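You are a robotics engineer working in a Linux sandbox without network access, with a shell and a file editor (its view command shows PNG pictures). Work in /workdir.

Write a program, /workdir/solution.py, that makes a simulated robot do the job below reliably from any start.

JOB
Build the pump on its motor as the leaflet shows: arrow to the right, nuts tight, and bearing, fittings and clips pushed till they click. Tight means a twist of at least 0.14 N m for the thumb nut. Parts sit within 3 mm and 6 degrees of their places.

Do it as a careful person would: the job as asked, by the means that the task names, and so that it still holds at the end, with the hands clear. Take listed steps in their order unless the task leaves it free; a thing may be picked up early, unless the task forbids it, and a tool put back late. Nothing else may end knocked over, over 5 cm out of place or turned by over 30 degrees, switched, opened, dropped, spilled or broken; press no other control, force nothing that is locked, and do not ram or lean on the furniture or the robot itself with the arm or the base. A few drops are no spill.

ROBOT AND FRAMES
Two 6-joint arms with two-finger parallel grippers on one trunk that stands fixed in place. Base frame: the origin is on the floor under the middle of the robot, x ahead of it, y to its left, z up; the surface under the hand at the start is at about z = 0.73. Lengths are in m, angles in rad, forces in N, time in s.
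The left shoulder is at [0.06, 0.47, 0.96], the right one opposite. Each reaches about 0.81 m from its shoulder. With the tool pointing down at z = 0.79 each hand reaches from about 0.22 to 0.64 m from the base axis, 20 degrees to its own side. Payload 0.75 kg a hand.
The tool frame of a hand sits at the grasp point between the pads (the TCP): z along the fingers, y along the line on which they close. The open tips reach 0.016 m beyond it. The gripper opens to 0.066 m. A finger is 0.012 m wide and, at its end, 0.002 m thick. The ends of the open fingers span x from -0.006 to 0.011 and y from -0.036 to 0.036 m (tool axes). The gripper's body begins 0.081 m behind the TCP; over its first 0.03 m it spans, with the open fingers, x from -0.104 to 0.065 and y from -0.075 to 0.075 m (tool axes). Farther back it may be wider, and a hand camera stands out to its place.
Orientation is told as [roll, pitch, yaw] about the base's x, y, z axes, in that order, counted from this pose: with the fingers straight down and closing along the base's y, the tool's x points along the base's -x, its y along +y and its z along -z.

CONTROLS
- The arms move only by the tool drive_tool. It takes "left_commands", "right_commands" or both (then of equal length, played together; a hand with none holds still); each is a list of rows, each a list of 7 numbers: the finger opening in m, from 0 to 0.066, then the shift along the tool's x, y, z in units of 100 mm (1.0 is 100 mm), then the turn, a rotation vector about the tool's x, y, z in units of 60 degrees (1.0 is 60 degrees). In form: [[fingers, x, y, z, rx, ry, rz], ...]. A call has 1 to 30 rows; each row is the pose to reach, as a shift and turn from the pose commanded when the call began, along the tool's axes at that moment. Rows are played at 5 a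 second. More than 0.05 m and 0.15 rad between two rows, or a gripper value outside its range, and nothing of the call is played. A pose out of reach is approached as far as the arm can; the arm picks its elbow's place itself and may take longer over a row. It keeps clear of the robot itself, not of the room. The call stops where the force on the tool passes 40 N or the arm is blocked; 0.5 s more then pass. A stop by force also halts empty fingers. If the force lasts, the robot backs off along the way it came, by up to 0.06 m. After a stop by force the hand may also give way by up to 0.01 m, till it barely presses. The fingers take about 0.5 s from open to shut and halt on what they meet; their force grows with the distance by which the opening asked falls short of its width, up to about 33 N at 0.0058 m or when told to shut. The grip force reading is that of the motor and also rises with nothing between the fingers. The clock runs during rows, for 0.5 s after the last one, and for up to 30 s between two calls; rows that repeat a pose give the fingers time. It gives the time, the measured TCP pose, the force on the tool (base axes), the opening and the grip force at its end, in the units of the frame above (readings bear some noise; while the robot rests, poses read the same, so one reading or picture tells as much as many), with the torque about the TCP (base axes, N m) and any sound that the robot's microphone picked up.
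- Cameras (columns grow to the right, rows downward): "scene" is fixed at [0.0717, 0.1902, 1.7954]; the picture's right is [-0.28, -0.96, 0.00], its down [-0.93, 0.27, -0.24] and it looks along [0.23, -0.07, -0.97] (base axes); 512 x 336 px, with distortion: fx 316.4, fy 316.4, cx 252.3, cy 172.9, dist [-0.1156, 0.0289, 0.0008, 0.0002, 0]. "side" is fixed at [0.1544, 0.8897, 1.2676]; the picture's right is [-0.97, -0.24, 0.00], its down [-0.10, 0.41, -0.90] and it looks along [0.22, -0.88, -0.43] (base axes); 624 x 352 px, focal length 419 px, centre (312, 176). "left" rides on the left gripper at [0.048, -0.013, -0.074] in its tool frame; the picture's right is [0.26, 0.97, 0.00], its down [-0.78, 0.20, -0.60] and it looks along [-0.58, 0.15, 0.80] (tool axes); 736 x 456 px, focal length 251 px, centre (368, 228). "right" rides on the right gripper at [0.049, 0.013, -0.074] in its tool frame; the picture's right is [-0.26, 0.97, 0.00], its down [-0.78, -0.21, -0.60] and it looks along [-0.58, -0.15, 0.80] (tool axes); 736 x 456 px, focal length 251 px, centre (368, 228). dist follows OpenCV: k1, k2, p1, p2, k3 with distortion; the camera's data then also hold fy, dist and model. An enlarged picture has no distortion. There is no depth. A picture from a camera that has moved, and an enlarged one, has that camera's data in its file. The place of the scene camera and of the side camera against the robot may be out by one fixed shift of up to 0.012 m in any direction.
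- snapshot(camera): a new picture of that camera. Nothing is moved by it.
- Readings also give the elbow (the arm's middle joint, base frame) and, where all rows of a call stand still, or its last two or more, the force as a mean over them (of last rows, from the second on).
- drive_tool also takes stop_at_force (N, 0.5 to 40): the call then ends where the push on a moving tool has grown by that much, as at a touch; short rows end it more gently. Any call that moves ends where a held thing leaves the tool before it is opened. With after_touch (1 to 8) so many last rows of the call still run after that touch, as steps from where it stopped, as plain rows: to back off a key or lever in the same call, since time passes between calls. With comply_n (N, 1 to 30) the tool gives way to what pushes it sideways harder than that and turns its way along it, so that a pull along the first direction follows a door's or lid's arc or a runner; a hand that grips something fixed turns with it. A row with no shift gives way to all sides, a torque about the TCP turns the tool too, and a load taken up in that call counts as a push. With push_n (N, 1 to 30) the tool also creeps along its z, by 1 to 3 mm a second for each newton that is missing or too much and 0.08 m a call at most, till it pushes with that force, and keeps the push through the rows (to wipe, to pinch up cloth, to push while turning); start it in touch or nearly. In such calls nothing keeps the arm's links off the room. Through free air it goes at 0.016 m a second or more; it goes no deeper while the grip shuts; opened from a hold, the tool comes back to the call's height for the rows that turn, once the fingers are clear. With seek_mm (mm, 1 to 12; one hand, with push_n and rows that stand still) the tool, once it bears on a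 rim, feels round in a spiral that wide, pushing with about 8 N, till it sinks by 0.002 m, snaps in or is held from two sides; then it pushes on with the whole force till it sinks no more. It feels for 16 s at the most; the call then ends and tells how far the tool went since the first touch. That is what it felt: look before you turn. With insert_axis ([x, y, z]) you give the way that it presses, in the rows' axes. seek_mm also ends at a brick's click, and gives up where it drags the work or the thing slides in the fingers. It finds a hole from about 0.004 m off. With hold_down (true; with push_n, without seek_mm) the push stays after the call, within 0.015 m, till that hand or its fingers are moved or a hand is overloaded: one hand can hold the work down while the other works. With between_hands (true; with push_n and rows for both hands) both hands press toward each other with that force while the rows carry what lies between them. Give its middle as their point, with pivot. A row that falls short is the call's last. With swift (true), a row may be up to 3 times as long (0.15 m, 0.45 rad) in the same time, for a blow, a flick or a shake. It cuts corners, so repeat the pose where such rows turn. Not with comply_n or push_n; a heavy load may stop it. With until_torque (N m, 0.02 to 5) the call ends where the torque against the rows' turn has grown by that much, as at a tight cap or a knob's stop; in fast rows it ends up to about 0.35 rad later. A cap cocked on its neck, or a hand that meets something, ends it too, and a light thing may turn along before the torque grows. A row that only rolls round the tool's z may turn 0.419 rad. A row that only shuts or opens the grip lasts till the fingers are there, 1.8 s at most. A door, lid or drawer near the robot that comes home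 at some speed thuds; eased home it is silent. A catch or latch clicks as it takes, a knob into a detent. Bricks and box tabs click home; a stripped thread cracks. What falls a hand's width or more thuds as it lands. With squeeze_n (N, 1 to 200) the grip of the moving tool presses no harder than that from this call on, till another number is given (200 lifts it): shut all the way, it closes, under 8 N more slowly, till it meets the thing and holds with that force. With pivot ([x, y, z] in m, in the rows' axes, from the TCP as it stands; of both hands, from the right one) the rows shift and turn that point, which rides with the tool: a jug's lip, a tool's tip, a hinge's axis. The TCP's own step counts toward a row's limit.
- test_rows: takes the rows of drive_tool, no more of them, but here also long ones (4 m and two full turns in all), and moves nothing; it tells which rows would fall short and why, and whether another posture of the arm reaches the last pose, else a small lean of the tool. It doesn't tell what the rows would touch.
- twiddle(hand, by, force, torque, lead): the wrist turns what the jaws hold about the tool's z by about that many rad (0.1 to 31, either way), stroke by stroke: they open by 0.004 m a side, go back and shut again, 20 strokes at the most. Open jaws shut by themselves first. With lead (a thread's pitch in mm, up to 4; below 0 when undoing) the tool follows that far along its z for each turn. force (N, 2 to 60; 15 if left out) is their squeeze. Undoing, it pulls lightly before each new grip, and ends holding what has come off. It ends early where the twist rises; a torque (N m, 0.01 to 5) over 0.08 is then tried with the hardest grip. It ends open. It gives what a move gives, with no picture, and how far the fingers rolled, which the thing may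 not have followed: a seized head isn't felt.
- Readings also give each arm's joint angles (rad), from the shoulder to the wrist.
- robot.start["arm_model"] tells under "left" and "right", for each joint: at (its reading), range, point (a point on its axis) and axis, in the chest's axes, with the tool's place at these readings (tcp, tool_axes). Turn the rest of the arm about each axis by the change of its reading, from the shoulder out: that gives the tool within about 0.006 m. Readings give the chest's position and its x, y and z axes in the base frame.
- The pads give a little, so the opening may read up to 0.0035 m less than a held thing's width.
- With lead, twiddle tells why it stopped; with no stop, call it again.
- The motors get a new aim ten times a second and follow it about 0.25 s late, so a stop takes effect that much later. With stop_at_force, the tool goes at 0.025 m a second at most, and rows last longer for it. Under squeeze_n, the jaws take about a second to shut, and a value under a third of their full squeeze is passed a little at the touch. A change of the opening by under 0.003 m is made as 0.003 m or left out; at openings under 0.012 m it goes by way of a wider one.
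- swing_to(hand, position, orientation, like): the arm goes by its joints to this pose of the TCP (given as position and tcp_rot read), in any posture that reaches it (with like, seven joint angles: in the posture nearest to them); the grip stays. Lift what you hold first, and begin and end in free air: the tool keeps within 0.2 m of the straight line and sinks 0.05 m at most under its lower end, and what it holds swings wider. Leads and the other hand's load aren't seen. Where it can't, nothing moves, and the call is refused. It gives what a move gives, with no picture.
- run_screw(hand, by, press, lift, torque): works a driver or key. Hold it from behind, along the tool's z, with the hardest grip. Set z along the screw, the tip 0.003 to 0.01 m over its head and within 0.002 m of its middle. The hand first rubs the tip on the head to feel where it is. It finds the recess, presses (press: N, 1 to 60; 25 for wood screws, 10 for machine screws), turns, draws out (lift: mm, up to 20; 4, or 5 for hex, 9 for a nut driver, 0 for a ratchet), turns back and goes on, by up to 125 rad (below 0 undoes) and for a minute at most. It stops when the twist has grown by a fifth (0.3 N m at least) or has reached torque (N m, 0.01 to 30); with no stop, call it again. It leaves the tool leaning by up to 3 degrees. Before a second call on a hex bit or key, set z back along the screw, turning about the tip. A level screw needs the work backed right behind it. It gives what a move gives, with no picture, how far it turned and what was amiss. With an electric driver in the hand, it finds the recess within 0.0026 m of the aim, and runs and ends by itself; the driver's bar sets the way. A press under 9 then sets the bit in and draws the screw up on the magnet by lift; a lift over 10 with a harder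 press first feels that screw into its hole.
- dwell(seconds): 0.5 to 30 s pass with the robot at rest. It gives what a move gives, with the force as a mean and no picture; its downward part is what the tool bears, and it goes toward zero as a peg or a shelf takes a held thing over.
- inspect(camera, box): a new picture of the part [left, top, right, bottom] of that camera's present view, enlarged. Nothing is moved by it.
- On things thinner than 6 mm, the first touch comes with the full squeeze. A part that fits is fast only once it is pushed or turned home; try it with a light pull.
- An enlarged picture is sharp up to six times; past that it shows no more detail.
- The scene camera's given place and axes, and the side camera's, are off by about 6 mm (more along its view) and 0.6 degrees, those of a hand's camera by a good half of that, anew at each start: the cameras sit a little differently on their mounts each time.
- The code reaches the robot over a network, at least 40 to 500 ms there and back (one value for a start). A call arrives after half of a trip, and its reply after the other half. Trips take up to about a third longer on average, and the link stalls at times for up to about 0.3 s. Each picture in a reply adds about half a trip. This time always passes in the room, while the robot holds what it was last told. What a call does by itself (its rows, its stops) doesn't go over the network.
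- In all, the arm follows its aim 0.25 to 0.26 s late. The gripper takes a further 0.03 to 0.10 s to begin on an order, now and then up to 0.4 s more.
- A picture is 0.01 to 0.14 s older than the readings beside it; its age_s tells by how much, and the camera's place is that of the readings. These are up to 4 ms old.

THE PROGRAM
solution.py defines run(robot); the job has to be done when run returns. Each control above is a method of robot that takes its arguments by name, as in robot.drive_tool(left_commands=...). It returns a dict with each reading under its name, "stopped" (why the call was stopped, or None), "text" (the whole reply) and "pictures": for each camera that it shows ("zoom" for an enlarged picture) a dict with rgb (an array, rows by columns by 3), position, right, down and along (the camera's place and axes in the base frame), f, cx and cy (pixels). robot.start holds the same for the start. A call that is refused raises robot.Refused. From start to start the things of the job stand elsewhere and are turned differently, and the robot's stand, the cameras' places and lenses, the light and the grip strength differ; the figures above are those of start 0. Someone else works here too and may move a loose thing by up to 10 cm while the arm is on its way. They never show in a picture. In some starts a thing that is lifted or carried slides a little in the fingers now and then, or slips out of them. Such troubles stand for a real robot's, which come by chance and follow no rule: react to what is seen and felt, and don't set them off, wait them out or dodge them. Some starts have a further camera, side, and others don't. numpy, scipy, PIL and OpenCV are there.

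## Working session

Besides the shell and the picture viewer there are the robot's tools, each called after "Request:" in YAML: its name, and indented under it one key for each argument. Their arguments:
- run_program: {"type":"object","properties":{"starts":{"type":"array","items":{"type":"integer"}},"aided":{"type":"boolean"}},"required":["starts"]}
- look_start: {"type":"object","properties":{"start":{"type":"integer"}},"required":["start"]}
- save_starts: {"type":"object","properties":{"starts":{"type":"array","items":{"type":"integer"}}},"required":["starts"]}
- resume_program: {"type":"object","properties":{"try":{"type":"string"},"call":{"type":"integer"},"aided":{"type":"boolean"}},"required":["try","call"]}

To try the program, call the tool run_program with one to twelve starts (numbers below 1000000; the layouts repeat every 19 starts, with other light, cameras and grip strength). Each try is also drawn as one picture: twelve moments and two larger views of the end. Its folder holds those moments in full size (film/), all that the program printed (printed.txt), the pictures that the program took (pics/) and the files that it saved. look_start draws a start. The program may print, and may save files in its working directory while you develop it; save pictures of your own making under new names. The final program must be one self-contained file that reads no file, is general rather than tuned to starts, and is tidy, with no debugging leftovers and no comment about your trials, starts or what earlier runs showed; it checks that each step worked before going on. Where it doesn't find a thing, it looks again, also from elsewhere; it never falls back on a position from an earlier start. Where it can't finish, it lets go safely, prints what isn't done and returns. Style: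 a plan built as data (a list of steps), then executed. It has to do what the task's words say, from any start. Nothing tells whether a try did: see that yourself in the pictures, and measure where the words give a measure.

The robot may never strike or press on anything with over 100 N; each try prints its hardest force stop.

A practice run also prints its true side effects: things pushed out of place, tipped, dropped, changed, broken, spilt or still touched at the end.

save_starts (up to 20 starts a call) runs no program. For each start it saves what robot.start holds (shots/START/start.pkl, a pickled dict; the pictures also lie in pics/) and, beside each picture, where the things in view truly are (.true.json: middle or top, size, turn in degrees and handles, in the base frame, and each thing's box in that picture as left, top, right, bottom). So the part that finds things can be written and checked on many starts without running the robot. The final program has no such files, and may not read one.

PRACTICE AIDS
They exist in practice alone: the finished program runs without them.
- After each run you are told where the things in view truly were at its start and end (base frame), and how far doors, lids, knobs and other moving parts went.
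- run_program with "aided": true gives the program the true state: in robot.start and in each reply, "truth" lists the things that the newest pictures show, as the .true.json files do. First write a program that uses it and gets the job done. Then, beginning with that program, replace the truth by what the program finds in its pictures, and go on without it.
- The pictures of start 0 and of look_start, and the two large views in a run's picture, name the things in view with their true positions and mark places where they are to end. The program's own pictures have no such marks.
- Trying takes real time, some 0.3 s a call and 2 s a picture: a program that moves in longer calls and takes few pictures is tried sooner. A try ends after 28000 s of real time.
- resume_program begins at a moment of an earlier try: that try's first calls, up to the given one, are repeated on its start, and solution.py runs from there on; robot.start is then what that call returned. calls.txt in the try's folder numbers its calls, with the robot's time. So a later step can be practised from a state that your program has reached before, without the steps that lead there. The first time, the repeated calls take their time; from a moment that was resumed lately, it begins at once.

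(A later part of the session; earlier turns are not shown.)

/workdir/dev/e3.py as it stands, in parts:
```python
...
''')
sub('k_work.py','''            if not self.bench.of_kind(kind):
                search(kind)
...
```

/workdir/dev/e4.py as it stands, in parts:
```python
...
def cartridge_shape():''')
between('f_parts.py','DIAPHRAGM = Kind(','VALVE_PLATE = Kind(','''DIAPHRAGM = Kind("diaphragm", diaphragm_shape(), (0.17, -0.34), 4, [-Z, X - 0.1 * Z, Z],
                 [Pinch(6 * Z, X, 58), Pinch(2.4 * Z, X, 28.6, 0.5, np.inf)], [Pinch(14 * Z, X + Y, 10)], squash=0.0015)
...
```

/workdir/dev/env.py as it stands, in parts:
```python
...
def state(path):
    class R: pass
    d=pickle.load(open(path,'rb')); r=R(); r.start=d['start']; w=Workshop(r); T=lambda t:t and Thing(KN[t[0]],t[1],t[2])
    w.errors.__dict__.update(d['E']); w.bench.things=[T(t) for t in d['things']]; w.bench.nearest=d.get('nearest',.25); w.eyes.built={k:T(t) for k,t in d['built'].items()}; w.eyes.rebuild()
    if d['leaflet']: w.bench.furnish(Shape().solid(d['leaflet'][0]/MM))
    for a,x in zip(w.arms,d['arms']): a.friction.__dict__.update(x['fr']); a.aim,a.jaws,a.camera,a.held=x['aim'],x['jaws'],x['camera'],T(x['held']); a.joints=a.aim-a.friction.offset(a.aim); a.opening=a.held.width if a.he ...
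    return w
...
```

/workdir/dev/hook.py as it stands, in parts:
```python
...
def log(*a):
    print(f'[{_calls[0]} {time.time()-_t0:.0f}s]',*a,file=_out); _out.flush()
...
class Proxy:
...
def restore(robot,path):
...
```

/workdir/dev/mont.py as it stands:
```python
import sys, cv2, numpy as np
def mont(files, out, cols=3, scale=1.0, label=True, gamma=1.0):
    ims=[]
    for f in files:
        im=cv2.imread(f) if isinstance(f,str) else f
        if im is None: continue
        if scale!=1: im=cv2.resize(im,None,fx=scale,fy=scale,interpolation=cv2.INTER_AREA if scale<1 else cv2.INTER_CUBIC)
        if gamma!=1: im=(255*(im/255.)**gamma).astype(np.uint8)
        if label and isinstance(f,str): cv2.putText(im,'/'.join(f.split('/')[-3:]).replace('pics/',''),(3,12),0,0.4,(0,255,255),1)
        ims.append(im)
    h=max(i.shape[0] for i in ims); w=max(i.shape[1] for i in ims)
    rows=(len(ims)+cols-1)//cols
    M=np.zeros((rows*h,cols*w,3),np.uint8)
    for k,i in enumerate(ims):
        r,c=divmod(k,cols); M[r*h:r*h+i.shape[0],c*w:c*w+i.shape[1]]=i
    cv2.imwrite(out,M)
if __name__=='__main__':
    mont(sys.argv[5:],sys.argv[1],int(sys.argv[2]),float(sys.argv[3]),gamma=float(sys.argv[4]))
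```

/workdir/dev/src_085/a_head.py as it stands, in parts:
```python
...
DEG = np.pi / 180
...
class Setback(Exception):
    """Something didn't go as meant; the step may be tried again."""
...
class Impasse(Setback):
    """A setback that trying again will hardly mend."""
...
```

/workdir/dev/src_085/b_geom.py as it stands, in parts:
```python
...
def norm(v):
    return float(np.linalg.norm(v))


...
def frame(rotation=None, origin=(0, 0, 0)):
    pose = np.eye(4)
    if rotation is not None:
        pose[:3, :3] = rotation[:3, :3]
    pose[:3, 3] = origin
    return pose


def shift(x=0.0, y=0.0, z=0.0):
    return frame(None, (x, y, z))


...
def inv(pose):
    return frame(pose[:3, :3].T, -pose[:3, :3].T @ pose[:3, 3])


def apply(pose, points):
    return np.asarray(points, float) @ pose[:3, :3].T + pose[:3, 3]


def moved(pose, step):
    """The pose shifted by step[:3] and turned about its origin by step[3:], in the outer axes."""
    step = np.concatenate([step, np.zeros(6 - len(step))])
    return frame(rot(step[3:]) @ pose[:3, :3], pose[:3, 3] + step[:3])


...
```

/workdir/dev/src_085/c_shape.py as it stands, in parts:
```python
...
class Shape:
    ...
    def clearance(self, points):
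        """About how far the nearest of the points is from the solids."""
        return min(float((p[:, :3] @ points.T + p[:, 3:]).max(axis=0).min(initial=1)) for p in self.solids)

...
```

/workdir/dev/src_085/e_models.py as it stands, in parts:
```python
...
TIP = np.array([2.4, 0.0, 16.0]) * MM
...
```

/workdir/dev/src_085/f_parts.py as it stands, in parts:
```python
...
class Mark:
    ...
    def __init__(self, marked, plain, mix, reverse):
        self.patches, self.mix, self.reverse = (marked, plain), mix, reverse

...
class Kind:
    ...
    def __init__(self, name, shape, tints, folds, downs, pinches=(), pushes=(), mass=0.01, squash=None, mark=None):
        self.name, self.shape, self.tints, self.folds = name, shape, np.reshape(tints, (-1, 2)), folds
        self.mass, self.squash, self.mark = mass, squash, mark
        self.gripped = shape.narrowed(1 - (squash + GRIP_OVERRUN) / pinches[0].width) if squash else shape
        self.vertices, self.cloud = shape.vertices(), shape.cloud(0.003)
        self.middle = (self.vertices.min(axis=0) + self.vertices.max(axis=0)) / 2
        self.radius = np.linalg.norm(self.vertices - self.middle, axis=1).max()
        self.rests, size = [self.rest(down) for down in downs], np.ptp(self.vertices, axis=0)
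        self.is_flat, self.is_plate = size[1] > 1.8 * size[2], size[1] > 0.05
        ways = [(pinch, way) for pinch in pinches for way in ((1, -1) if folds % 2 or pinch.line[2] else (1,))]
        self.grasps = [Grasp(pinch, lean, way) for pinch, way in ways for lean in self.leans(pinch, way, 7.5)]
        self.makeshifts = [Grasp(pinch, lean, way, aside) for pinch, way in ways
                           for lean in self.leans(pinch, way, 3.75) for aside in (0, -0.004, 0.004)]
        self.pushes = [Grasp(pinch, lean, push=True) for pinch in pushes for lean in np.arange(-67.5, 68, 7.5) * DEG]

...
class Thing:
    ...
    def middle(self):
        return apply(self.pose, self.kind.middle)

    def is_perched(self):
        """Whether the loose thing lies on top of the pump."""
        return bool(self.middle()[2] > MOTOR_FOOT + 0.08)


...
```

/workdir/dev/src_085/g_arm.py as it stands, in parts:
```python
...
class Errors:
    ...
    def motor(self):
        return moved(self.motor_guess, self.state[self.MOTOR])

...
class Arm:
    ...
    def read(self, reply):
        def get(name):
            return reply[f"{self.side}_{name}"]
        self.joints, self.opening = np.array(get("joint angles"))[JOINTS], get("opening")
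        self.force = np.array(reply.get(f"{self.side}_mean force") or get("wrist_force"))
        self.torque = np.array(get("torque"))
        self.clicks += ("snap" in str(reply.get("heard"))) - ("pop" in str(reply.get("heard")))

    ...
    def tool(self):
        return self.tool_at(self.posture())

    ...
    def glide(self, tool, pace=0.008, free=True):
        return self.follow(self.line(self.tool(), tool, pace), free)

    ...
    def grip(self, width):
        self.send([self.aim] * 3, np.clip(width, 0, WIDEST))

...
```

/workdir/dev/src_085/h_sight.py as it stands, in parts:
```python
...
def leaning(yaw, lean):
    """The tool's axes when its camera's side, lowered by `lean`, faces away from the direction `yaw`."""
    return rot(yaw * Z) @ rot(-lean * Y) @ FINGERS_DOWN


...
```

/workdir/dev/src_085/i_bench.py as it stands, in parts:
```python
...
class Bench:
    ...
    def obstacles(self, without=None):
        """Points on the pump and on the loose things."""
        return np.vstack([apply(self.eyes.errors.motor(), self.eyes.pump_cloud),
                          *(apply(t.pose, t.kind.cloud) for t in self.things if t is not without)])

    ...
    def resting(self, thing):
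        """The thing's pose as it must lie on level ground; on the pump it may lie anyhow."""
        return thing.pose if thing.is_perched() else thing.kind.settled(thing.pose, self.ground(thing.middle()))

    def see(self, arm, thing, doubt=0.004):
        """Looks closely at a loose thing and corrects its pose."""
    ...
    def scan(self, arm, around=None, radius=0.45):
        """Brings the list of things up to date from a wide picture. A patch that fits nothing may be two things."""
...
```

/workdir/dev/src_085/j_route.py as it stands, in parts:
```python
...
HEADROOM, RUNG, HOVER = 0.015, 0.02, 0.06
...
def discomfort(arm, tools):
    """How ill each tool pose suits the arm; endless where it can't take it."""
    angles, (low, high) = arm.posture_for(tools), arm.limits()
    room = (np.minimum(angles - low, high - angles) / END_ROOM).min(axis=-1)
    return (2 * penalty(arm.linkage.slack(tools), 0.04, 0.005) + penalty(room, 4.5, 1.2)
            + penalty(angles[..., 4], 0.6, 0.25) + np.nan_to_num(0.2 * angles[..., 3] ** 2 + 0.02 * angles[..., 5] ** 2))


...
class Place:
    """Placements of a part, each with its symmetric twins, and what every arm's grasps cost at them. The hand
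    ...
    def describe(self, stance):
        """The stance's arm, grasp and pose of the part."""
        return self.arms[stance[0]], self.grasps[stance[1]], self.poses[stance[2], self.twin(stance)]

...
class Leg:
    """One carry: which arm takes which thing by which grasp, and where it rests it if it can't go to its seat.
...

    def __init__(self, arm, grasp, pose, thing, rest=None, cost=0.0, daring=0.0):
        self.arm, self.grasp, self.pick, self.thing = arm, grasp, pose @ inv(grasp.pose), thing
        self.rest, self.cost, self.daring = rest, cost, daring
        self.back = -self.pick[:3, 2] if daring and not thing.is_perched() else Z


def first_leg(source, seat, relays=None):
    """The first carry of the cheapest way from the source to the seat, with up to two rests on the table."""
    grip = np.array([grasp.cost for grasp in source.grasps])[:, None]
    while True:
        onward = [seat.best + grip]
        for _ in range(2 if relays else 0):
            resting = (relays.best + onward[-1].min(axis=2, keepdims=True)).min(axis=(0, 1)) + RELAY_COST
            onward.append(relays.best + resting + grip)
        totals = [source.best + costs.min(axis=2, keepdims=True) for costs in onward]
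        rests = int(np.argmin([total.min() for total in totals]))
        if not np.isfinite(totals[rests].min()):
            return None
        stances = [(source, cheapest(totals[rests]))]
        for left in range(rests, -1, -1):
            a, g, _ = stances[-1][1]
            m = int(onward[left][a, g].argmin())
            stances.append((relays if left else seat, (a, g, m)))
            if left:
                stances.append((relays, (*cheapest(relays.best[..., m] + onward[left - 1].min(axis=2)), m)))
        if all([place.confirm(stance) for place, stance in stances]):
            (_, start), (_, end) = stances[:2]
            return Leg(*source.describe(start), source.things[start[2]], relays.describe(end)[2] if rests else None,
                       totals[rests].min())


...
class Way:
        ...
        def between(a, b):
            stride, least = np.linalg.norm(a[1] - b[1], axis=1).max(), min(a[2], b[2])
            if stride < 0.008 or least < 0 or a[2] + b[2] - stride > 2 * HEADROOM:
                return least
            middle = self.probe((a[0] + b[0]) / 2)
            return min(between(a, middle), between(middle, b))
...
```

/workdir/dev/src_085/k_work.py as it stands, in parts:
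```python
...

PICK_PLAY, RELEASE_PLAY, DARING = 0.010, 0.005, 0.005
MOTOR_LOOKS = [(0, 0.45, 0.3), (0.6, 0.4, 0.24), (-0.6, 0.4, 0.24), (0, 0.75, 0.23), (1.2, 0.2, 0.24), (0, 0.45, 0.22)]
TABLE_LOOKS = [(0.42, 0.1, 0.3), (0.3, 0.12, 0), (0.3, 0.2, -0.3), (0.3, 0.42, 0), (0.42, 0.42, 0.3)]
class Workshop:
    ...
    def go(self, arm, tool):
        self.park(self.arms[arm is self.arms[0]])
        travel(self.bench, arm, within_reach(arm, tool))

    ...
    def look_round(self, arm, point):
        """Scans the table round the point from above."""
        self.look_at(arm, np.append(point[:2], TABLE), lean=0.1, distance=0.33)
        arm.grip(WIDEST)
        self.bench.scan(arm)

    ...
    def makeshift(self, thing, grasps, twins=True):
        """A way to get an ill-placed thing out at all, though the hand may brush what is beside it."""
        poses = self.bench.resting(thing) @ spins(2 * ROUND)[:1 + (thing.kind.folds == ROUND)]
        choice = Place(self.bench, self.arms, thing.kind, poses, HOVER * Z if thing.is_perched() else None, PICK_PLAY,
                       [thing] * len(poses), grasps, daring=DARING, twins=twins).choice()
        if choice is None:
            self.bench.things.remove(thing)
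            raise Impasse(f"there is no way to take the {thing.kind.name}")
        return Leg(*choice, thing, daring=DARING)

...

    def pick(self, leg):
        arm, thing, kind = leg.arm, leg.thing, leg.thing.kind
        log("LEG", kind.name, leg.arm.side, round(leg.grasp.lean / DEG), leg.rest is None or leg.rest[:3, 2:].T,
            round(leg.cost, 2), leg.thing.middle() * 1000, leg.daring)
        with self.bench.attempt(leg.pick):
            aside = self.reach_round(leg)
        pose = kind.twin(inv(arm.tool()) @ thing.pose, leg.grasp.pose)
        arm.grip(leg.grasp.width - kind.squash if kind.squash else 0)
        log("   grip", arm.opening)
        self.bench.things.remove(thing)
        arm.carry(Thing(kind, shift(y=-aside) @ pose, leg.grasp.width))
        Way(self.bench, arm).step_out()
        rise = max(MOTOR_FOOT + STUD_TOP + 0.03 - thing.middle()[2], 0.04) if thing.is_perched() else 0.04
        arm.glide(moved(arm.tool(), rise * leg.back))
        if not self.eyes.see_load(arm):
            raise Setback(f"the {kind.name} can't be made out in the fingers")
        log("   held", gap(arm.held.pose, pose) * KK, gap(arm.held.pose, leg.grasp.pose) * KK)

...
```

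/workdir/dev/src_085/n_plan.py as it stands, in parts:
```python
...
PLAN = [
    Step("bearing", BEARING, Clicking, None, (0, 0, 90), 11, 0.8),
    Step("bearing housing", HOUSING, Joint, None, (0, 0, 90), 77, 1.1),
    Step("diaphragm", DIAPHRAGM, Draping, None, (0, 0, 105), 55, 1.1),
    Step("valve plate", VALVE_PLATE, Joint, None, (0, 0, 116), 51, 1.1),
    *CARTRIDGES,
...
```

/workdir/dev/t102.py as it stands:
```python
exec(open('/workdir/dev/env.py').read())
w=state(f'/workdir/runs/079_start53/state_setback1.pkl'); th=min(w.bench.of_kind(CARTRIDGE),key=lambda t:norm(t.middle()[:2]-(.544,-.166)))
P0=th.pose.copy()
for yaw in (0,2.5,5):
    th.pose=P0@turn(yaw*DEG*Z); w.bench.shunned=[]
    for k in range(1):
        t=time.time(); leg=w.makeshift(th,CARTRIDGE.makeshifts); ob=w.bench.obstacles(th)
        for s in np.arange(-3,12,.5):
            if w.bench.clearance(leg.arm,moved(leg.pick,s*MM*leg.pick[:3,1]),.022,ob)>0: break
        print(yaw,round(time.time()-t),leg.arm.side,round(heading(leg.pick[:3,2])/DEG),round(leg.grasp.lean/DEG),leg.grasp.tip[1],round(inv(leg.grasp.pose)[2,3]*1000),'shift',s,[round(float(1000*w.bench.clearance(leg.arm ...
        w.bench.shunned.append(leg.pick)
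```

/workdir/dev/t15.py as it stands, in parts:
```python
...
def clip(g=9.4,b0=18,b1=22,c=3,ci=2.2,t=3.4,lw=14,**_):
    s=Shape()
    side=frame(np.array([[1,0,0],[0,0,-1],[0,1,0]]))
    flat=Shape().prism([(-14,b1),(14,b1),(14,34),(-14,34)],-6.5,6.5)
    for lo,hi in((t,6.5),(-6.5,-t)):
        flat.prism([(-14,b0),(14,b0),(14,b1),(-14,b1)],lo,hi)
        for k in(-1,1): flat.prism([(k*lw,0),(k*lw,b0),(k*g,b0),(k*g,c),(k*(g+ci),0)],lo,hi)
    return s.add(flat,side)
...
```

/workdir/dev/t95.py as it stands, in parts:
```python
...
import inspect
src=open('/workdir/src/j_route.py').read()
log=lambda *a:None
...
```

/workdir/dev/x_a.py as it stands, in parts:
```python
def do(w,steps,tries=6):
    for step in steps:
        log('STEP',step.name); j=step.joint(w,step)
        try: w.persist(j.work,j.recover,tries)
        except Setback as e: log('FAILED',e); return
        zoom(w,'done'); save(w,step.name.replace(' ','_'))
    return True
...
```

```bash
cd /workdir && cat > dev/t103.py <<'E'
exec(open('/workdir/dev/env.py').read())
w=state(f'/workdir/runs/085_start72/state_setback2.pkl')
M=w.errors.motor(); arm=w.arms[1]; ob=w.bench.obstacles(); print(arm.linkage.length, arm.linkage.wrist_in_tool)
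for c in ([.601,-.176,.736],[.58,-.17,.736],[.62,-.16,.736]):
  c=np.array(c); print(c)
  for hd in np.arange(-90,121,15):
    row=''
    for l in np.arange(0,76,7.5):
        A=leaning(hd*DEG,l*DEG); tool=frame(A,c-A@TIP); d=discomfort(arm,tool); r=w.bench.clearance(arm,tool,.022,ob)
        row+=f'{r*1000:5.0f}' if np.isfinite(d) else '    .'
    print(f'{hd:5d}',row)
E
python3 dev/t103.py
```

```text
0.605935205009221 [-0.  -0.  -0.2]
[ 0.601 -0.176  0.736]
  -90     .    .    .    .    .    .    .    .    .    .    .
  -75     .    .    .    .    .    .    .    .    .    .    .
  -60     .    .    .    .    .    .    .    .    .    .    .
  -45     .    .    .    .    .    .    .    .    .    .    .
  -30     .    .  -16  -21  -21  -21  -21  -21  -21    .    .
  -15     .    .  -20  -28  -31  -29  -25  -22  -21  -29  -41
    0     .  -21  -27  -37  -39  -40  -40  -40  -32  -29  -41
   15     .  -21  -27  -29  -40  -40    .  -40  -36  -29    .
   30     .  -19  -25  -27  -40    .    .    .    .    .    .
   45     .  -14  -20  -26  -31  -33  -28  -22  -24  -29  -41
   60     .    .  -20  -21  -21  -21  -21  -21  -21  -29  -41
   75     .    .  -21  -21  -21  -21  -20  -13  -16  -29  -41
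   90     .    .    .  -17  -17  -15   -8   -3    .    .    .
  105     .    .    .    .    .    .    .    .    .    .    .
  120     .    .    .    .    .    .    .    .    .    .    .
[ 0.58  -0.17   0.736]
  -90     .    .    .    .    .    .    .    .    .    .    .
  -75     .    .    .    .    .    .    .    .    .    .    .
  -60     .    .    .    .    .    .    .    .    .    .    .
  -45     .  -21  -21  -21  -21  -20    .    .    .    .    .
  -30     .  -21  -21  -21  -21  -21  -21  -18  -16  -29    .
  -15     .  -19  -26  -27  -27  -25  -21  -21  -21  -29  -41
    0     .  -26  -34  -36  -38  -40  -36  -28  -29  -29  -41
   15     .  -24  -34  -37  -40  -39    .  -30  -29  -29    .
   30     .  -25  -27  -35  -37    .    .    .    .    .    .
   45     .  -27  -27  -36  -39  -36  -31  -29  -29  -29  -41
   60     .  -20  -23  -28  -33  -28  -22  -24  -21  -29  -41
   75     .  -21  -21  -21  -21  -21  -21  -18  -16  -29  -41
   90     .  -21  -21  -21  -21  -20  -12   -5  -16    .    .
  105     .    .  -21  -21  -19  -11    .    .    .    .    .
  120     .    .    .    .    .    .    .    .    .    .    .
[ 0.62  -0.16   0.736]
  -90     .    .    .    .    .    .    .    .    .    .    .
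  -75     .    .    .    .    .    .    .    .    .    .    .
  -60     .    .    .    .    .    .    .    .    .    .    .
  -45     .    .    .    .    .    .    .    .    .    .    .
  -30     .    .    .    .    .    .    .    .    .    .    .
  -15     .    .    .  -11  -13  -20  -21  -21  -21  -29    .
    0     .    .    .  -21  -28  -33  -33  -33  -33  -29  -41
   15     .    .  -15  -24  -39  -40    .  -40  -40  -39  -41
   30     .    .  -14  -20  -27  -39    .    .    .    .    .
   45     .    .   -8  -13  -25  -30  -32  -32  -26  -29  -41
   60     .    .    .  -14  -19  -21  -21  -21  -21  -29  -41
   75     .    .    .  -10  -13  -15  -15  -12  -16  -29    .
   90     .    .    .    .    .    .    .    .    .    .    .
  105     .    .    .    .    .    .    .    .    .    .    .
  120     .    .    .    .    .    .    .    .    .    .    .
```

```bash
cd /workdir && PYTHONPATH=. python3 - <<'E'
from dev.ed import *
sub('f_parts.py','for aside in (0, -0.004, 0.004)]','for aside in (0, -0.002, 0.002)]')
sub('j_route.py','''    def __init__(self, arm, grasp, pose, thing, rest=None, cost=0.0, daring=0.0):
        self.arm, self.grasp, self.pick, self.thing = arm, grasp, pose @ inv(grasp.pose), thing
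        self.rest, self.cost, self.daring = rest, cost, daring
''','''    def __init__(self, arm, grasp, pose, thing, play, rest=None, cost=0.0, daring=0.0):
        self.arm, self.grasp, self.pick, self.thing = arm, grasp, pose @ inv(grasp.pose), thing
        self.play, self.rest, self.cost, self.daring = play, rest, cost, daring
''')
sub('j_route.py','''source.things[start[2]], relays.describe(end)[2] if rests else None,
                       totals[rests].min())''','''source.things[start[2]], source.play,
                       relays.describe(end)[2] if rests else None, totals[rests].min())''')
sub('k_work.py','PICK_PLAY, RELEASE_PLAY, DARING = 0.010, 0.005, 0.005','PICK_PLAY, TIGHT_PLAY, RELEASE_PLAY, DARING = 0.010, 0.006, 0.005, 0.005')
between('k_work.py','        choice = Place(self.bench, self.arms, thing.kind, poses,','    def pick(self','''        lift, play = (HOVER * Z, PICK_PLAY) if thing.is_perched() else (None, TIGHT_PLAY)
        choice = Place(self.bench, self.arms, thing.kind, poses, lift, play, [thing] * len(poses), grasps,
                       daring=DARING, twins=twins).choice()
        if choice is None:
            self.bench.things.remove(thing)
            raise Impasse(f"there is no way to take the {thing.kind.name}")
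        return Leg(*choice, thing, play, daring=DARING)

    def reach_round(self, leg):
        """Brings the open fingers round the thing; gives how far it is off their middle. Where a finger wedges in a
        tight spot, the hand pushes on and gives way sideways."""
        arm, thing, kind = leg.arm, leg.thing, leg.thing.kind
        hold, trim = inv(self.bench.resting(thing)) @ leg.pick, np.zeros(3)
        self.go(arm, moved(leg.pick, HOVER * leg.back))
        arm.grip(leg.grasp.width + leg.play)
        self.bench.scan(arm, around=thing.middle(), radius=0.15)
        if thing not in self.bench.things:
            self.look_round(arm, thing.middle())
            raise Setback(f"the {kind.name} has been moved")
        self.bench.see(arm, thing)
        if self.bench.clearance(arm, thing.pose @ hold, arm.opening, self.bench.obstacles(thing)) < -0.002 - leg.daring:
            raise Setback(f"something is in the way of the {kind.name}")
        for height in (0.025, 0, 0, 0, 0):
            if arm.glide(moved(thing.pose @ hold @ shift(*trim), height * leg.back)):
                raise Setback(f"the hand was stopped on its way to the {kind.name}")
            self.bench.see(arm, thing, 0.002)
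            miss = apply(inv(arm.tool()) @ thing.pose @ hold, TIP) - TIP
            log("   miss", miss * 1000, trim * 1000)
            if np.all(np.abs(miss) < (0.0015, 0.002, 0.0012)) or not height and norm(miss) > 0.012:
                break
            if leg.daring and not height:
                trim = np.clip(trim + miss * (0.7, -0.7, 0.7), -WEDGING, WEDGING)
        if abs(miss[1]) > 0.004 or norm(miss[::2]) > 0.0025 + 0.04 * leg.grasp.width:
            arm.glide(moved(arm.tool(), HOVER * leg.back))
            raise Setback(f"the fingers don't get round the {kind.name}")
        return miss[1] + leg.grasp.tip[1]

''')
sub('k_work.py','MOTOR_LOOKS = [','WEDGING = np.array([0.005, 0.002, 0.005])\nMOTOR_LOOKS = [')
E
cat > dev/x_t.py <<'E'
def run(robot):
    w,_=restore(Proxy(robot),f'/workdir/runs/085_start72/state_cartridge_3.pkl')
    do(w,PLAN[7:8],10)
E
python3 dev/t102.py; dev/build.sh hook.py x_a.py x_t.py
```

```text
0 15 right -51 45 -0.002 25 shift 5.5 [-3.4, -0.7, 4.1, 13.9, 21.3, 21.1] 0.71
2.5 15 right -48 45 -0.002 25 shift 6.0 [-3.9, -1.1, 3.4, 12.9, 20.3, 20.2] 0.27
5 15 right -53 45 -0.002 25 shift 5.0 [-3.2, -0.2, 4.7, 14.9, 22.4, 21.9] 1.66
2659 solution.py
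```

Request:
resume_program:
  try: "085_start72"
  call: 458
  aided: true

```text
start 72: the program ran to its end; ended at 1416 s after 432 calls; force stops 0; side effects: none; picture: runs/086_start72/film.png
truly, at the start (base frame, m): bearing housing middle [0.333, -0.119, 0.741], turned 80.0 degrees; pump diaphragm middle [0.654, -0.39, 0.735], turned -88.0 degrees; valve plate middle [0.667, 0.196, 0.736], turned 155.0 degrees; valve cartridge middle [0.36, -0.024, 0.739], turned -173.0 degrees; valve cartridge middle [0.544, -0.166, 0.749], turned 5.0 degrees; valve cartridge middle [0.441, -0.101, 0.739], turned -62.0 degrees; valve cartridge middle [0.324, 0.156, 0.739], turned -132.0 degrees; pump cover middle [0.391, -0.562, 0.745], turned -124.0 degrees; drive bearing middle [0.302, -0.048, 0.737], turned 118.0 degrees; thumb nut middle [0.36, -0.259, 0.737], turned 48.0 degrees; thumb nut middle [0.326, -0.385, 0.737], turned 95.0 degrees; thumb nut middle [0.613, -0.307, 0.737], turned 62.0 degrees; thumb nut middle [0.551, -0.357, 0.737], turned -125.0 degrees; port fitting middle [0.437, 0.215, 0.742], turned 90.0 degrees; port clip middle [0.5, -0.374, 0.737], turned -22.0 degrees; port fitting middle [0.407, -0.379, 0.742], turned 115.0 degrees
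truly, at the end (base frame, m): bearing housing middle [0.511, -0.2, 0.833], turned 90.0 degrees; pump diaphragm middle [0.509, -0.2, 0.842], turned 0.0 degrees; valve plate middle [0.496, -0.203, 0.877], turned 23.0 degrees; valve cartridge middle [0.493, -0.196, 0.893], turned -157.0 degrees; valve cartridge middle [0.493, -0.194, 0.861], turned 17.0 degrees; valve cartridge middle [0.508, -0.19, 0.876], turned -157.0 degrees; valve cartridge middle [0.479, -0.202, 0.878], turned 110.0 degrees; pump cover middle [0.391, -0.562, 0.745], turned -124.0 degrees; drive bearing middle [0.51, -0.2, 0.829], turned 118.0 degrees; thumb nut middle [0.36, -0.259, 0.737], turned 48.0 degrees; thumb nut middle [0.326, -0.385, 0.737], turned 95.0 degrees; thumb nut middle [0.613, -0.307, 0.737], turned 62.0 degrees; thumb nut middle [0.551, -0.357, 0.737], turned -125.0 degrees; port fitting middle [0.437, 0.215, 0.742], turned 90.0 degrees; port clip middle [0.5, -0.374, 0.737], turned -22.0 degrees; port fitting middle [0.407, -0.379, 0.742], turned 115.0 degrees
```

```bash
cd /workdir && grep -v "mark\|patch\|scan\|sight\|   \[\| load " runs/086_start72/out.txt | cut -c1-200 | head -70
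```

```text
[458 504s] STEP cartridge 4
[458 523s] LEG cartridge right 45 True 0.0 [ 542.39 -165.51  746.95] 0.005
[463 538s] cartridge 2 s=0.29 z=0.8 n=53 [ 586.92 -255.27  737.59]
[464 539s] cartridge 3 s=0.32 z=1.8 n=45 [ 575.48 -216.85  732.93]
[467 542s]    miss [-0.92 -0.27 26.11] [0. 0. 0.]
[469 544s]    miss [-0.43 -1.45  1.95] [0. 0. 0.]
[471 547s]    miss [-0.43 -1.43  2.03] [-0.3   1.01  1.36]
[473 549s]    miss [ 3.66 -0.73 -0.6 ] [-0.61  2.    2.78]
[475 551s]    miss [-2.14 -0.87 -2.14] [1.96 2.   2.37]
[476 553s] SETBACK the fingers don't get round the cartridge
[477 553s] zoom 11 setback
[477 553s] SAVED setback1 call 477 clock None
[477 570s] LEG cartridge right 49 True 0.0 [ 544.64 -163.12  748.99] 0.005
[481 581s] cartridge 13 s=0.33 z=1.2 n=34 [ 584.  -272.4  734.5]
[482 582s] cartridge 14 s=0.34 z=1.5 n=32 [ 586.37 -276.18  733.1 ]
[483 583s] cartridge 15 s=0.27 z=1.0 n=61 [ 602.69 -279.4   737.57]
[486 585s]    miss [-1.89 -0.48 24.48] [0. 0. 0.]
[488 587s]    miss [-0.49 -0.35  1.01] [0. 0. 0.]
[489 588s]    grip 0.0107
[489 589s]    SIDESTEP [0.01 0.01 0.03] [4.13 4.15 3.04 2.86 1.88 3.92] [ 7.07  6.88 10.42 11.16 10.14  9.67]
[492 595s]    held [-0.19  2.58 -0.51 -0.48 -1.35  0.52] [-0.72  2.21  0.53 -0.4  -1.57  0.43]
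[495 605s]    J [ 0.6  1.2 56.6 -0.3  0.1 -0. ] F [-0. -0.  0.] [([0.526, -0.2, 0.862], -129.0, 1), ([0.493, -0.201, 0.918], 128.0, 2), ([0.51, -0.184, 0.861], -92.0, 0), ([0.51, -0.216, 0.861], -176.
[497 609s]    J [-0.5  2.2 12.6  2.8 -0.6  0. ] F [ 0. -0.  0.] [([0.526, -0.2, 0.862], -129.0, 1), ([0.494, -0.202, 0.874], 128.0, 3), ([0.51, -0.184, 0.861], -92.0, 0), ([0.51, -0.216, 0.861], -176.
[499 611s]    J [-0.3 -0.9 13.3 -2.3  0.5 -0. ] F [ 1.  0. -0.] [([0.526, -0.2, 0.862], -129.0, 1), ([0.495, -0.2, 0.875], 128.0, 0), ([0.51, -0.184, 0.861], -92.0, 0), ([0.51, -0.216, 0.861], -176.0,
[501 619s]    J [-1.6 -0.5  6.5 -0.4 -0.1 -0. ] F [-2. -2.  3.] [([0.526, -0.2, 0.862], -129.0, 1), ([0.495, -0.201, 0.868], 128.0, 3), ([0.51, -0.184, 0.861], -92.0, 0), ([0.51, -0.216, 0.861], -176.
[503 629s]    J [-1.5 -0.9  6.4  0.   0.5  0. ] F [-1. -1.  3.] [([0.527, -0.199, 0.862], -129.0, 1), ([0.496, -0.2, 0.868], 128.0, 3), ([0.51, -0.183, 0.861], -92.0, 0), ([0.511, -0.215, 0.861], -176
[505 640s] SETBACK the cartridge 4 can't be made out in the fingers
[506 642s] zoom 32 setback
[506 642s] SAVED setback2 call 506 clock None
[510 658s]    J [-2.4 -0.6 59.3  0.2 -0.1 -0. ] F [-1. -1. -0.] [([0.501, -0.233, 0.915], 155.0, 1), ([0.494, -0.202, 0.918], 53.0, 9), ([0.513, -0.213, 0.915], -168.0, 1), ([0.482, -0.222, 0.915], 10
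[511 663s]    ROBOT drive_tool stopped in row 10 (right hand): the held thing left the tool; the commanded pose is now the measured one []
[511 663s]    STOP stopped in row 10 (right hand): the held thing left the tool; the commanded pose is now the measured one [ 0.83  0.36  1.93 -1.36  0.56  1.83] [ 0.82  0.34  1.92 -1.34  0.57  1.81]
[512 664s] SETBACK the cartridge isn't in the fingers
[513 665s] zoom 35 setback
[513 665s] SAVED setback3 call 513 clock None
[518 684s] bearing 37 s=0.20 z=1.8 n=126 [ 685.86 -129.67  730.55]
[519 685s] bearing 38 s=0.19 z=1.0 n=127 [ 684.04 -131.75  731.31]
[520 686s] fitting 39 s=0.16 z=1.0 n=133 [ 650.79 -116.43  739.73]
[521 687s] fitting 40 s=0.26 z=1.0 n=113 [ 727.01 -185.89  742.34]
[522 688s] fitting 41 s=0.21 z=1.7 n=127 [ 721.49 -163.39  742.37]
[523 690s] bearing 42 s=0.30 z=1.3 n=80 [ 722.58 -129.54  730.79]
[524 690s] fitting 43 s=0.21 z=1.3 n=115 [715.82 -56.92 744.04]
[525 691s] bearing 44 s=0.36 z=1.4 n=68 [ 725.5  -230.53  732.16]
[526 692s] cartridge 45 s=0.27 z=1.0 n=34 [ 602.12 -233.86  735.49]
[528 694s] perch 47 s=0.52 z=1.1 n=68 [ 505.39 -184.25  868.47]
[531 700s] perch 49 s=0.63 z=0.7 n=38 [ 510.28 -189.98  868.2 ]
[531 703s] LEG cartridge right -68 [[-0.5   0.87  0.  ]
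 [ 0.33 -0.1   0.74]] 7.59 [ 513.88 -198.18  867.31] 0.0
[536 712s] bearing_housing 51 s=0.25 z=1.2 n=158 [ 473.97 -294.75  729.26]
[537 714s] valve_plate 52 s=0.20 z=1.2 n=252 [ 468.58 -320.29  727.29]
[538 715s] SETBACK the cartridge isn't where it was
[539 715s] zoom 54 setback
[539 715s] SAVED setback4 call 539 clock None
[542 719s] bearing 56 s=0.23 z=0.9 n=79 [718.45 -89.52 730.74]
[543 720s] bearing 57 s=0.27 z=1.3 n=292 [ 573.75 -486.96  730.8 ]
[544 721s] cartridge 58 s=0.18 z=0.5 n=37 [ 624.1  -229.42  735.95]
[547 724s] bearing 60 s=0.29 z=1.7 n=234 [ 576.2  -480.58  732.13]
[550 727s] bearing 62 s=0.10 z=0.3 n=296 [196.51  21.53 730.7 ]
[551 727s] bearing 63 s=0.04 z=0.8 n=308 [ 195.56 -184.44  729.89]
[554 731s] bearing 65 s=0.31 z=1.6 n=137 [ 580.1  -481.52  731.93]
[560 740s] bearing 68 s=0.29 z=1.4 n=71 [ 723.02 -122.76  731.64]
[561 740s] bearing 69 s=0.38 z=1.3 n=48 [ 725.81 -136.56  731.06]
[562 741s] bearing 70 s=0.27 z=1.2 n=68 [722.9  -92.05 731.39]
[563 742s] cartridge 71 s=0.39 z=0.9 n=30 [ 573.97 -236.38  736.28]
[568 748s] fitting 74 s=0.10 z=0.6 n=314 [211.33  19.12 741.31]
[569 749s] fitting 75 s=0.11 z=1.1 n=312 [211.84  14.71 742.58]
[570 750s] bearing 76 s=0.07 z=0.4 n=305 [178.    24.89 730.87]
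[571 751s] thumb_nut 77 s=0.25 z=1.2 n=73 [441.8  630.3  736.11]
[572 752s] fitting 78 s=0.22 z=1.9 n=302 [187.36 193.38 748.21]
[573 753s] thumb_nut 79 s=0.24 z=1.4 n=105 [225.05 632.57 736.49]
```

```bash
cd /workdir && sed -n '/^\[499/,/^\[513/p' runs/086_start72/out.txt | cut -c1-330; ls runs/086_start72/fits | sed -n 24,36p; cat src/h_sight.py
```

```text
[499 611s] load 24 s=0.57 z=0.2 n=43 [10.69  0.2  24.53]
[499 611s] sight 25 s=0.87 z=2.1 n=391 [ 508.15 -199.75  732.5 ]
[499 611s]    J [-0.3 -0.9 13.3 -2.3  0.5 -0. ] F [ 1.  0. -0.] [([0.526, -0.2, 0.862], -129.0, 1), ([0.495, -0.2, 0.875], 128.0, 0), ([0.51, -0.184, 0.861], -92.0, 0), ([0.51, -0.216, 0.861], -176.0, 0)]
[501 619s] load 26 s=0.46 z=0.2 n=19 [10.75  0.2  24.55]
[501 619s] sight 27 s=0.84 z=1.5 n=340 [ 509.66 -199.08  732.95]
[501 619s]    J [-1.6 -0.5  6.5 -0.4 -0.1 -0. ] F [-2. -2.  3.] [([0.526, -0.2, 0.862], -129.0, 1), ([0.495, -0.201, 0.868], 128.0, 3), ([0.51, -0.184, 0.861], -92.0, 0), ([0.51, -0.216, 0.861], -176.0, 0)]
[503 629s] load 28 s=0.39 z=0.2 n=19 [10.81  0.16 24.41]
[503 629s] sight 29 s=0.82 z=1.7 n=336 [ 508.92 -198.59  732.41]
[503 629s]    J [-1.5 -0.9  6.4  0.   0.5  0. ] F [-1. -1.  3.] [([0.527, -0.199, 0.862], -129.0, 1), ([0.496, -0.2, 0.868], 128.0, 3), ([0.51, -0.183, 0.861], -92.0, 0), ([0.511, -0.215, 0.861], -176.0, 0)]
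[505 640s] load 30 s=0.30 z=0.3 n=15 [10.77  0.18 24.55]
[505 640s] load 31 s=0.32 z=0.7 n=14 [11.28  0.13 23.58]
[505 640s] SETBACK the cartridge 4 can't be made out in the fingers
[506 642s] zoom 32 setback
[506 642s] SAVED setback2 call 506 clock None
[510 658s] load 33 s=0.39 z=3.0 n=63 [ 8.55  0.16 22.44]
[510 658s] sight 34 s=0.14 z=2.1 n=256 [ 508.6  -201.84  730.83]
[510 658s]    J [-2.4 -0.6 59.3  0.2 -0.1 -0. ] F [-1. -1. -0.] [([0.501, -0.233, 0.915], 155.0, 1), ([0.494, -0.202, 0.918], 53.0, 9), ([0.513, -0.213, 0.915], -168.0, 1), ([0.482, -0.222, 0.915], 108.0, 1)]
[511 663s]    ROBOT drive_tool stopped in row 10 (right hand): the held thing left the tool; the commanded pose is now the measured one []
[511 663s]    STOP stopped in row 10 (right hand): the held thing left the tool; the commanded pose is now the measured one [ 0.83  0.36  1.93 -1.36  0.56  1.83] [ 0.82  0.34  1.92 -1.34  0.57  1.81]
[512 664s] SETBACK the cartridge isn't in the fingers
[513 665s] zoom 35 setback
0024_load.jpg
0025_sight.jpg
0026_load.jpg
0027_sight.jpg
0028_load.jpg
0029_sight.jpg
0030_load.jpg
0031_load.jpg
0032_side_setback.jpg
0033_load.jpg
0034_sight.jpg
0035_side_setback.jpg
0036_scan.jpg
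# ---------------------------------------------------------------- seeing

PARKED = {"left": (0.28, 0.47, 1.06), "right": (0.28, -0.47, 1.06)}
GOOD_FIT = 0.38


def leaning(yaw, lean):
    """The tool's axes when its camera's side, lowered by `lean`, faces away from the direction `yaw`."""
    return rot(yaw * Z) @ rot(-lean * Y) @ FINGERS_DOWN


def tilts(angle):
    return [np.zeros(3), *(s * angle * axis for axis in (X, Y, Z) for s in (-1, 1))]


class Eyes:
    """Fits the models to the hand cameras' pictures and keeps the arms' errors up to date."""

    def __init__(self, errors):
        self.errors, self.built = errors, {}
        self.rebuild()

    def rebuild(self):
        """Makes the pump's model anew from the motor and the parts that are on it."""
        self.tower = Shape().add(MOTOR_BODY)
        for part in self.built.values():
            self.tower.add(part.kind.shape, part.pose, edges=part.sure)
        self.pump = Shape().add(self.tower).add(MOTOR_PLATE)
        self.pump_cloud = np.vstack([MOTOR_CLOUD, *(apply(p.pose, p.kind.cloud) for p in self.built.values())])

    def blockers(self, arm, with_held=True):
        shape = fingers(arm.opening)
        if arm.held and with_held:
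            shape.add(arm.held.kind.shape, arm.held.pose)
        return Shape().add(shape, arm.tool(), edges=False)

    def find_fingers(self, arm):
        """Sets the camera's place against the fingers from a picture of them."""
        for width in (0.044, 0.036, 0.052):
            arm.grip(width)
            arm.grip(width)
            view = arm.look(apply(arm.tool(), [TIP - 0.012 * Z + s * width / 2 * Y for s in (-1, 1)]), 0.012)
            cov = spread((0.003, 0.003, 0.006), 0.4 * DEG, view.pose, -view.pose[:3, 3])
            guesses = [moved(np.eye(4), depth * view.pose[:3, 2]) for depth in (0, -0.005, 0.005, -0.01, 0.01)]
            fit = locate(fingers(arm.opening), [view], guesses, cov, 0.008, tries=6, prior=np.eye(4))
            note("fingers", fit)
            if fit.support > 0.45:
                arm.camera = inv(fit.pose) @ arm.camera
                return
        raise Setback(f"the {arm.side} camera doesn't show its fingers")

    def sight(self, arm, view, shape, prior, own_cov=None, guesses=None, reach=None, blockers=None):
        """The fit of a model near its prior pose. Without a covariance of its own it stands on the motor."""
        tool = arm.tool()
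        view = view.placed(tool @ view.pose)
        slope = self.errors.slope(arm, prior[:3, 3], own_cov is None)
        cov = slope @ self.errors.cov @ slope.T + spread(0.0003, 0.1 * DEG) + (0 if own_cov is None else own_cov)
        blockers = blockers or self.blockers(arm)
        reach = reach or 3 * np.sqrt(np.trace(cov[:3, :3]) / 3) + 0.001
        fit = locate(shape, [view], guesses or [prior], cov, reach, blockers, prior=prior)
        fit.good = fit.support > GOOD_FIT and fit.surprise < 6
        if fit.good:
            self.errors.update(slope, cov, gap(fit.pose, prior), fit.cov)
            fit.seen = arm.tool() @ inv(tool) @ fit.pose
        note("sight", fit)
        return fit

    def see_pump(self, arm, view=None, rough=False, blockers=None, guide=None):
        """Fits the pump, or only the part of it that is named as the guide."""
        motor, shape = self.errors.motor(), self.pump
        if guide:
            shape = Shape().add(shape, edges=False).add(self.built[guide].kind.shape, self.built[guide].pose)
        view = view or arm.look(apply(motor, shape.vertices()), 0.04 if rough else 0.008)
        guesses = [moved(motor, (0, 0, 0, *tilt)) for tilt in tilts(4 * DEG)] if rough else None
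        return self.sight(arm, view, shape, motor, None, guesses, 0.05 if rough else None, blockers)

    def pump_top(self, arm, kind, pose):
        """A picture of a part, whose pose is in the motor's frame, and of the pump beside it."""
        level = min(apply(pose, kind.vertices)[:, 2].min(), STUD_TOP - 0.012)
        plate = [(*np.multiply(c, MM), level + z) for c in corners(29) for z in (-0.012, 0.005)]
        return arm.look(apply(self.errors.motor(), np.vstack([plate, apply(pose, kind.vertices)])), 0.003)

    def list_part(self, name, part):
        """Puts a part into the pump's model, or with None takes it out."""
        self.built = {key: p for key, p in {**self.built, name: part}.items() if p}
        self.rebuild()

    def distrust(self, name):
        """Keeps a part that is about to move from misleading the pump's fit."""
        self.built[name].sure = False
        self.rebuild()

    def see_built(self, arm, name, guide=None):
        """Where a listed part lies in the motor's frame, if it is seen near its place."""
        part = self.built[name]
        kind, view = part.kind, self.pump_top(arm, part.kind, part.pose)
        self.list_part(name, None)
        self.see_pump(arm, view, False, self.blockers(arm).add(kind.shape, self.errors.motor() @ part.pose), guide)
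        motor = self.errors.motor()
        prior, spun = motor @ part.pose, (-15, 0, 15, 30) if kind is FITTING else (0,)
        cov = spread((0.001, 0.001, 0.003), DEG * np.array([2, 2, max(2, *spun)]), prior)
        fit = self.sight(arm, view, kind.shape, prior, cov, [prior @ turn(angle * DEG * Z) for angle in spun],
                         blockers=self.blockers(arm).add(self.pump, motor))
        self.list_part(name, part)
        if not fit.good or fit.support < 0.48:
            return None
        seen = kind.twin(inv(self.errors.motor()) @ fit.seen, part.pose)
        return shift(z=seen[2, 3] - part.pose[2, 3]) @ self.see_play(arm, fit, part) if kind.is_plate else seen

    def see_play(self, arm, fit, plate):
        """Where a fitted plate lies within its play on the studs."""
        motor = plate.kind.twin(fit.pose, self.errors.motor() @ plate.pose) @ inv(plate.pose)
        cov = spread((0.0005, 0.0005, 1e-5), (1e-5, 1e-5, 0.7 * DEG), motor)
        blockers = self.blockers(arm).add(plate.kind.shape, fit.pose)
        return inv(Fit(MOTOR_STUDS, [fit.traces[0].view], motor, motor, cov, blockers).pose) @ motor @ plate.pose

    def see_load(self, arm, view=None):
        """Finds how the held part sits in the fingers: it may have slid along its axis or swung between the pads.
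        Tells whether it could be made out."""
        held = arm.held
        if arm.has_lost():
            raise Setback(f"the {held.kind.name} isn't in the fingers")
        view = view or arm.look(apply(arm.tool() @ held.pose, held.kind.vertices), 0.006)
        blockers = fingers(arm.opening).add(self.pump, inv(arm.tool()) @ self.errors.motor(), edges=False)
        fresh = held.anchor is None
        prior = held.pose if fresh else held.anchor
        for looseness, swings in ((1, [0]), (3, [0, -12, 12, -25, 25, -40, 40])):
            guesses = [shift(*TIP) @ turn(swing * DEG * Y) @ shift(*-TIP) @ held.pose for swing in swings]
            across = 0.0008 if fresh else 0.00025
            cov = looseness ** 2 * (spread((across, across, 0.001), 0, prior)
                                    + spread(0, DEG * np.array([0.8, 3.0, 0.8]), lever=prior[:3, 3] - TIP))
            fit = locate(held.kind.gripped, [view], guesses, cov, 0.003 * looseness, blockers, prior=prior)
            note("load", fit)
            if fit.support > GOOD_FIT:
                if held.kind.squash and not touches_both(apply(fit.pose, held.kind.cloud), arm.opening):
                    arm.slipped = True
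                    raise Setback(f"the {held.kind.name} has slid off a finger")
                held.pose, held.unseen = fit.pose, 0
                if fresh or fit.surprise * looseness > 3:
                    held.anchor = fit.pose
                return True
        held.unseen += 1
        return False

    def spot_motor(self, arm):
        """Searches a wide picture for the motor; tells where it seems to stand, or None."""
        view = arm.look()
        view = view.placed(arm.tool() @ view.pose)
        guesses = [shift(x, y, MOTOR_FOOT) for x in (0.35, 0.43, 0.51, 0.59) for y in np.arange(-0.32, 0.33, 0.08)]
        guesses = [g for g in guesses if view.holds(view.project(g[:3, 3] + 0.05 * Z)[0], 30)]
        cov = spread((0.06, 0.06, 0.02), 4 * DEG)
        fit = locate(MOTOR, [view], guesses, cov, 0.05, self.blockers(arm), tries=8, cell=2, reaches=(8, 5, 3))
        note("spot", fit)
        return fit.pose if fit.support > GOOD_FIT else None
```

```bash
cd /workdir/runs/086_start72/fits && python3 /workdir/dev/mont.py /workdir/dev/m.png 2 0.9 1 0026_load.jpg 0030_load.jpg 0032_side_setback.jpg 0033_load.jpg
```

```text
(no output)
```

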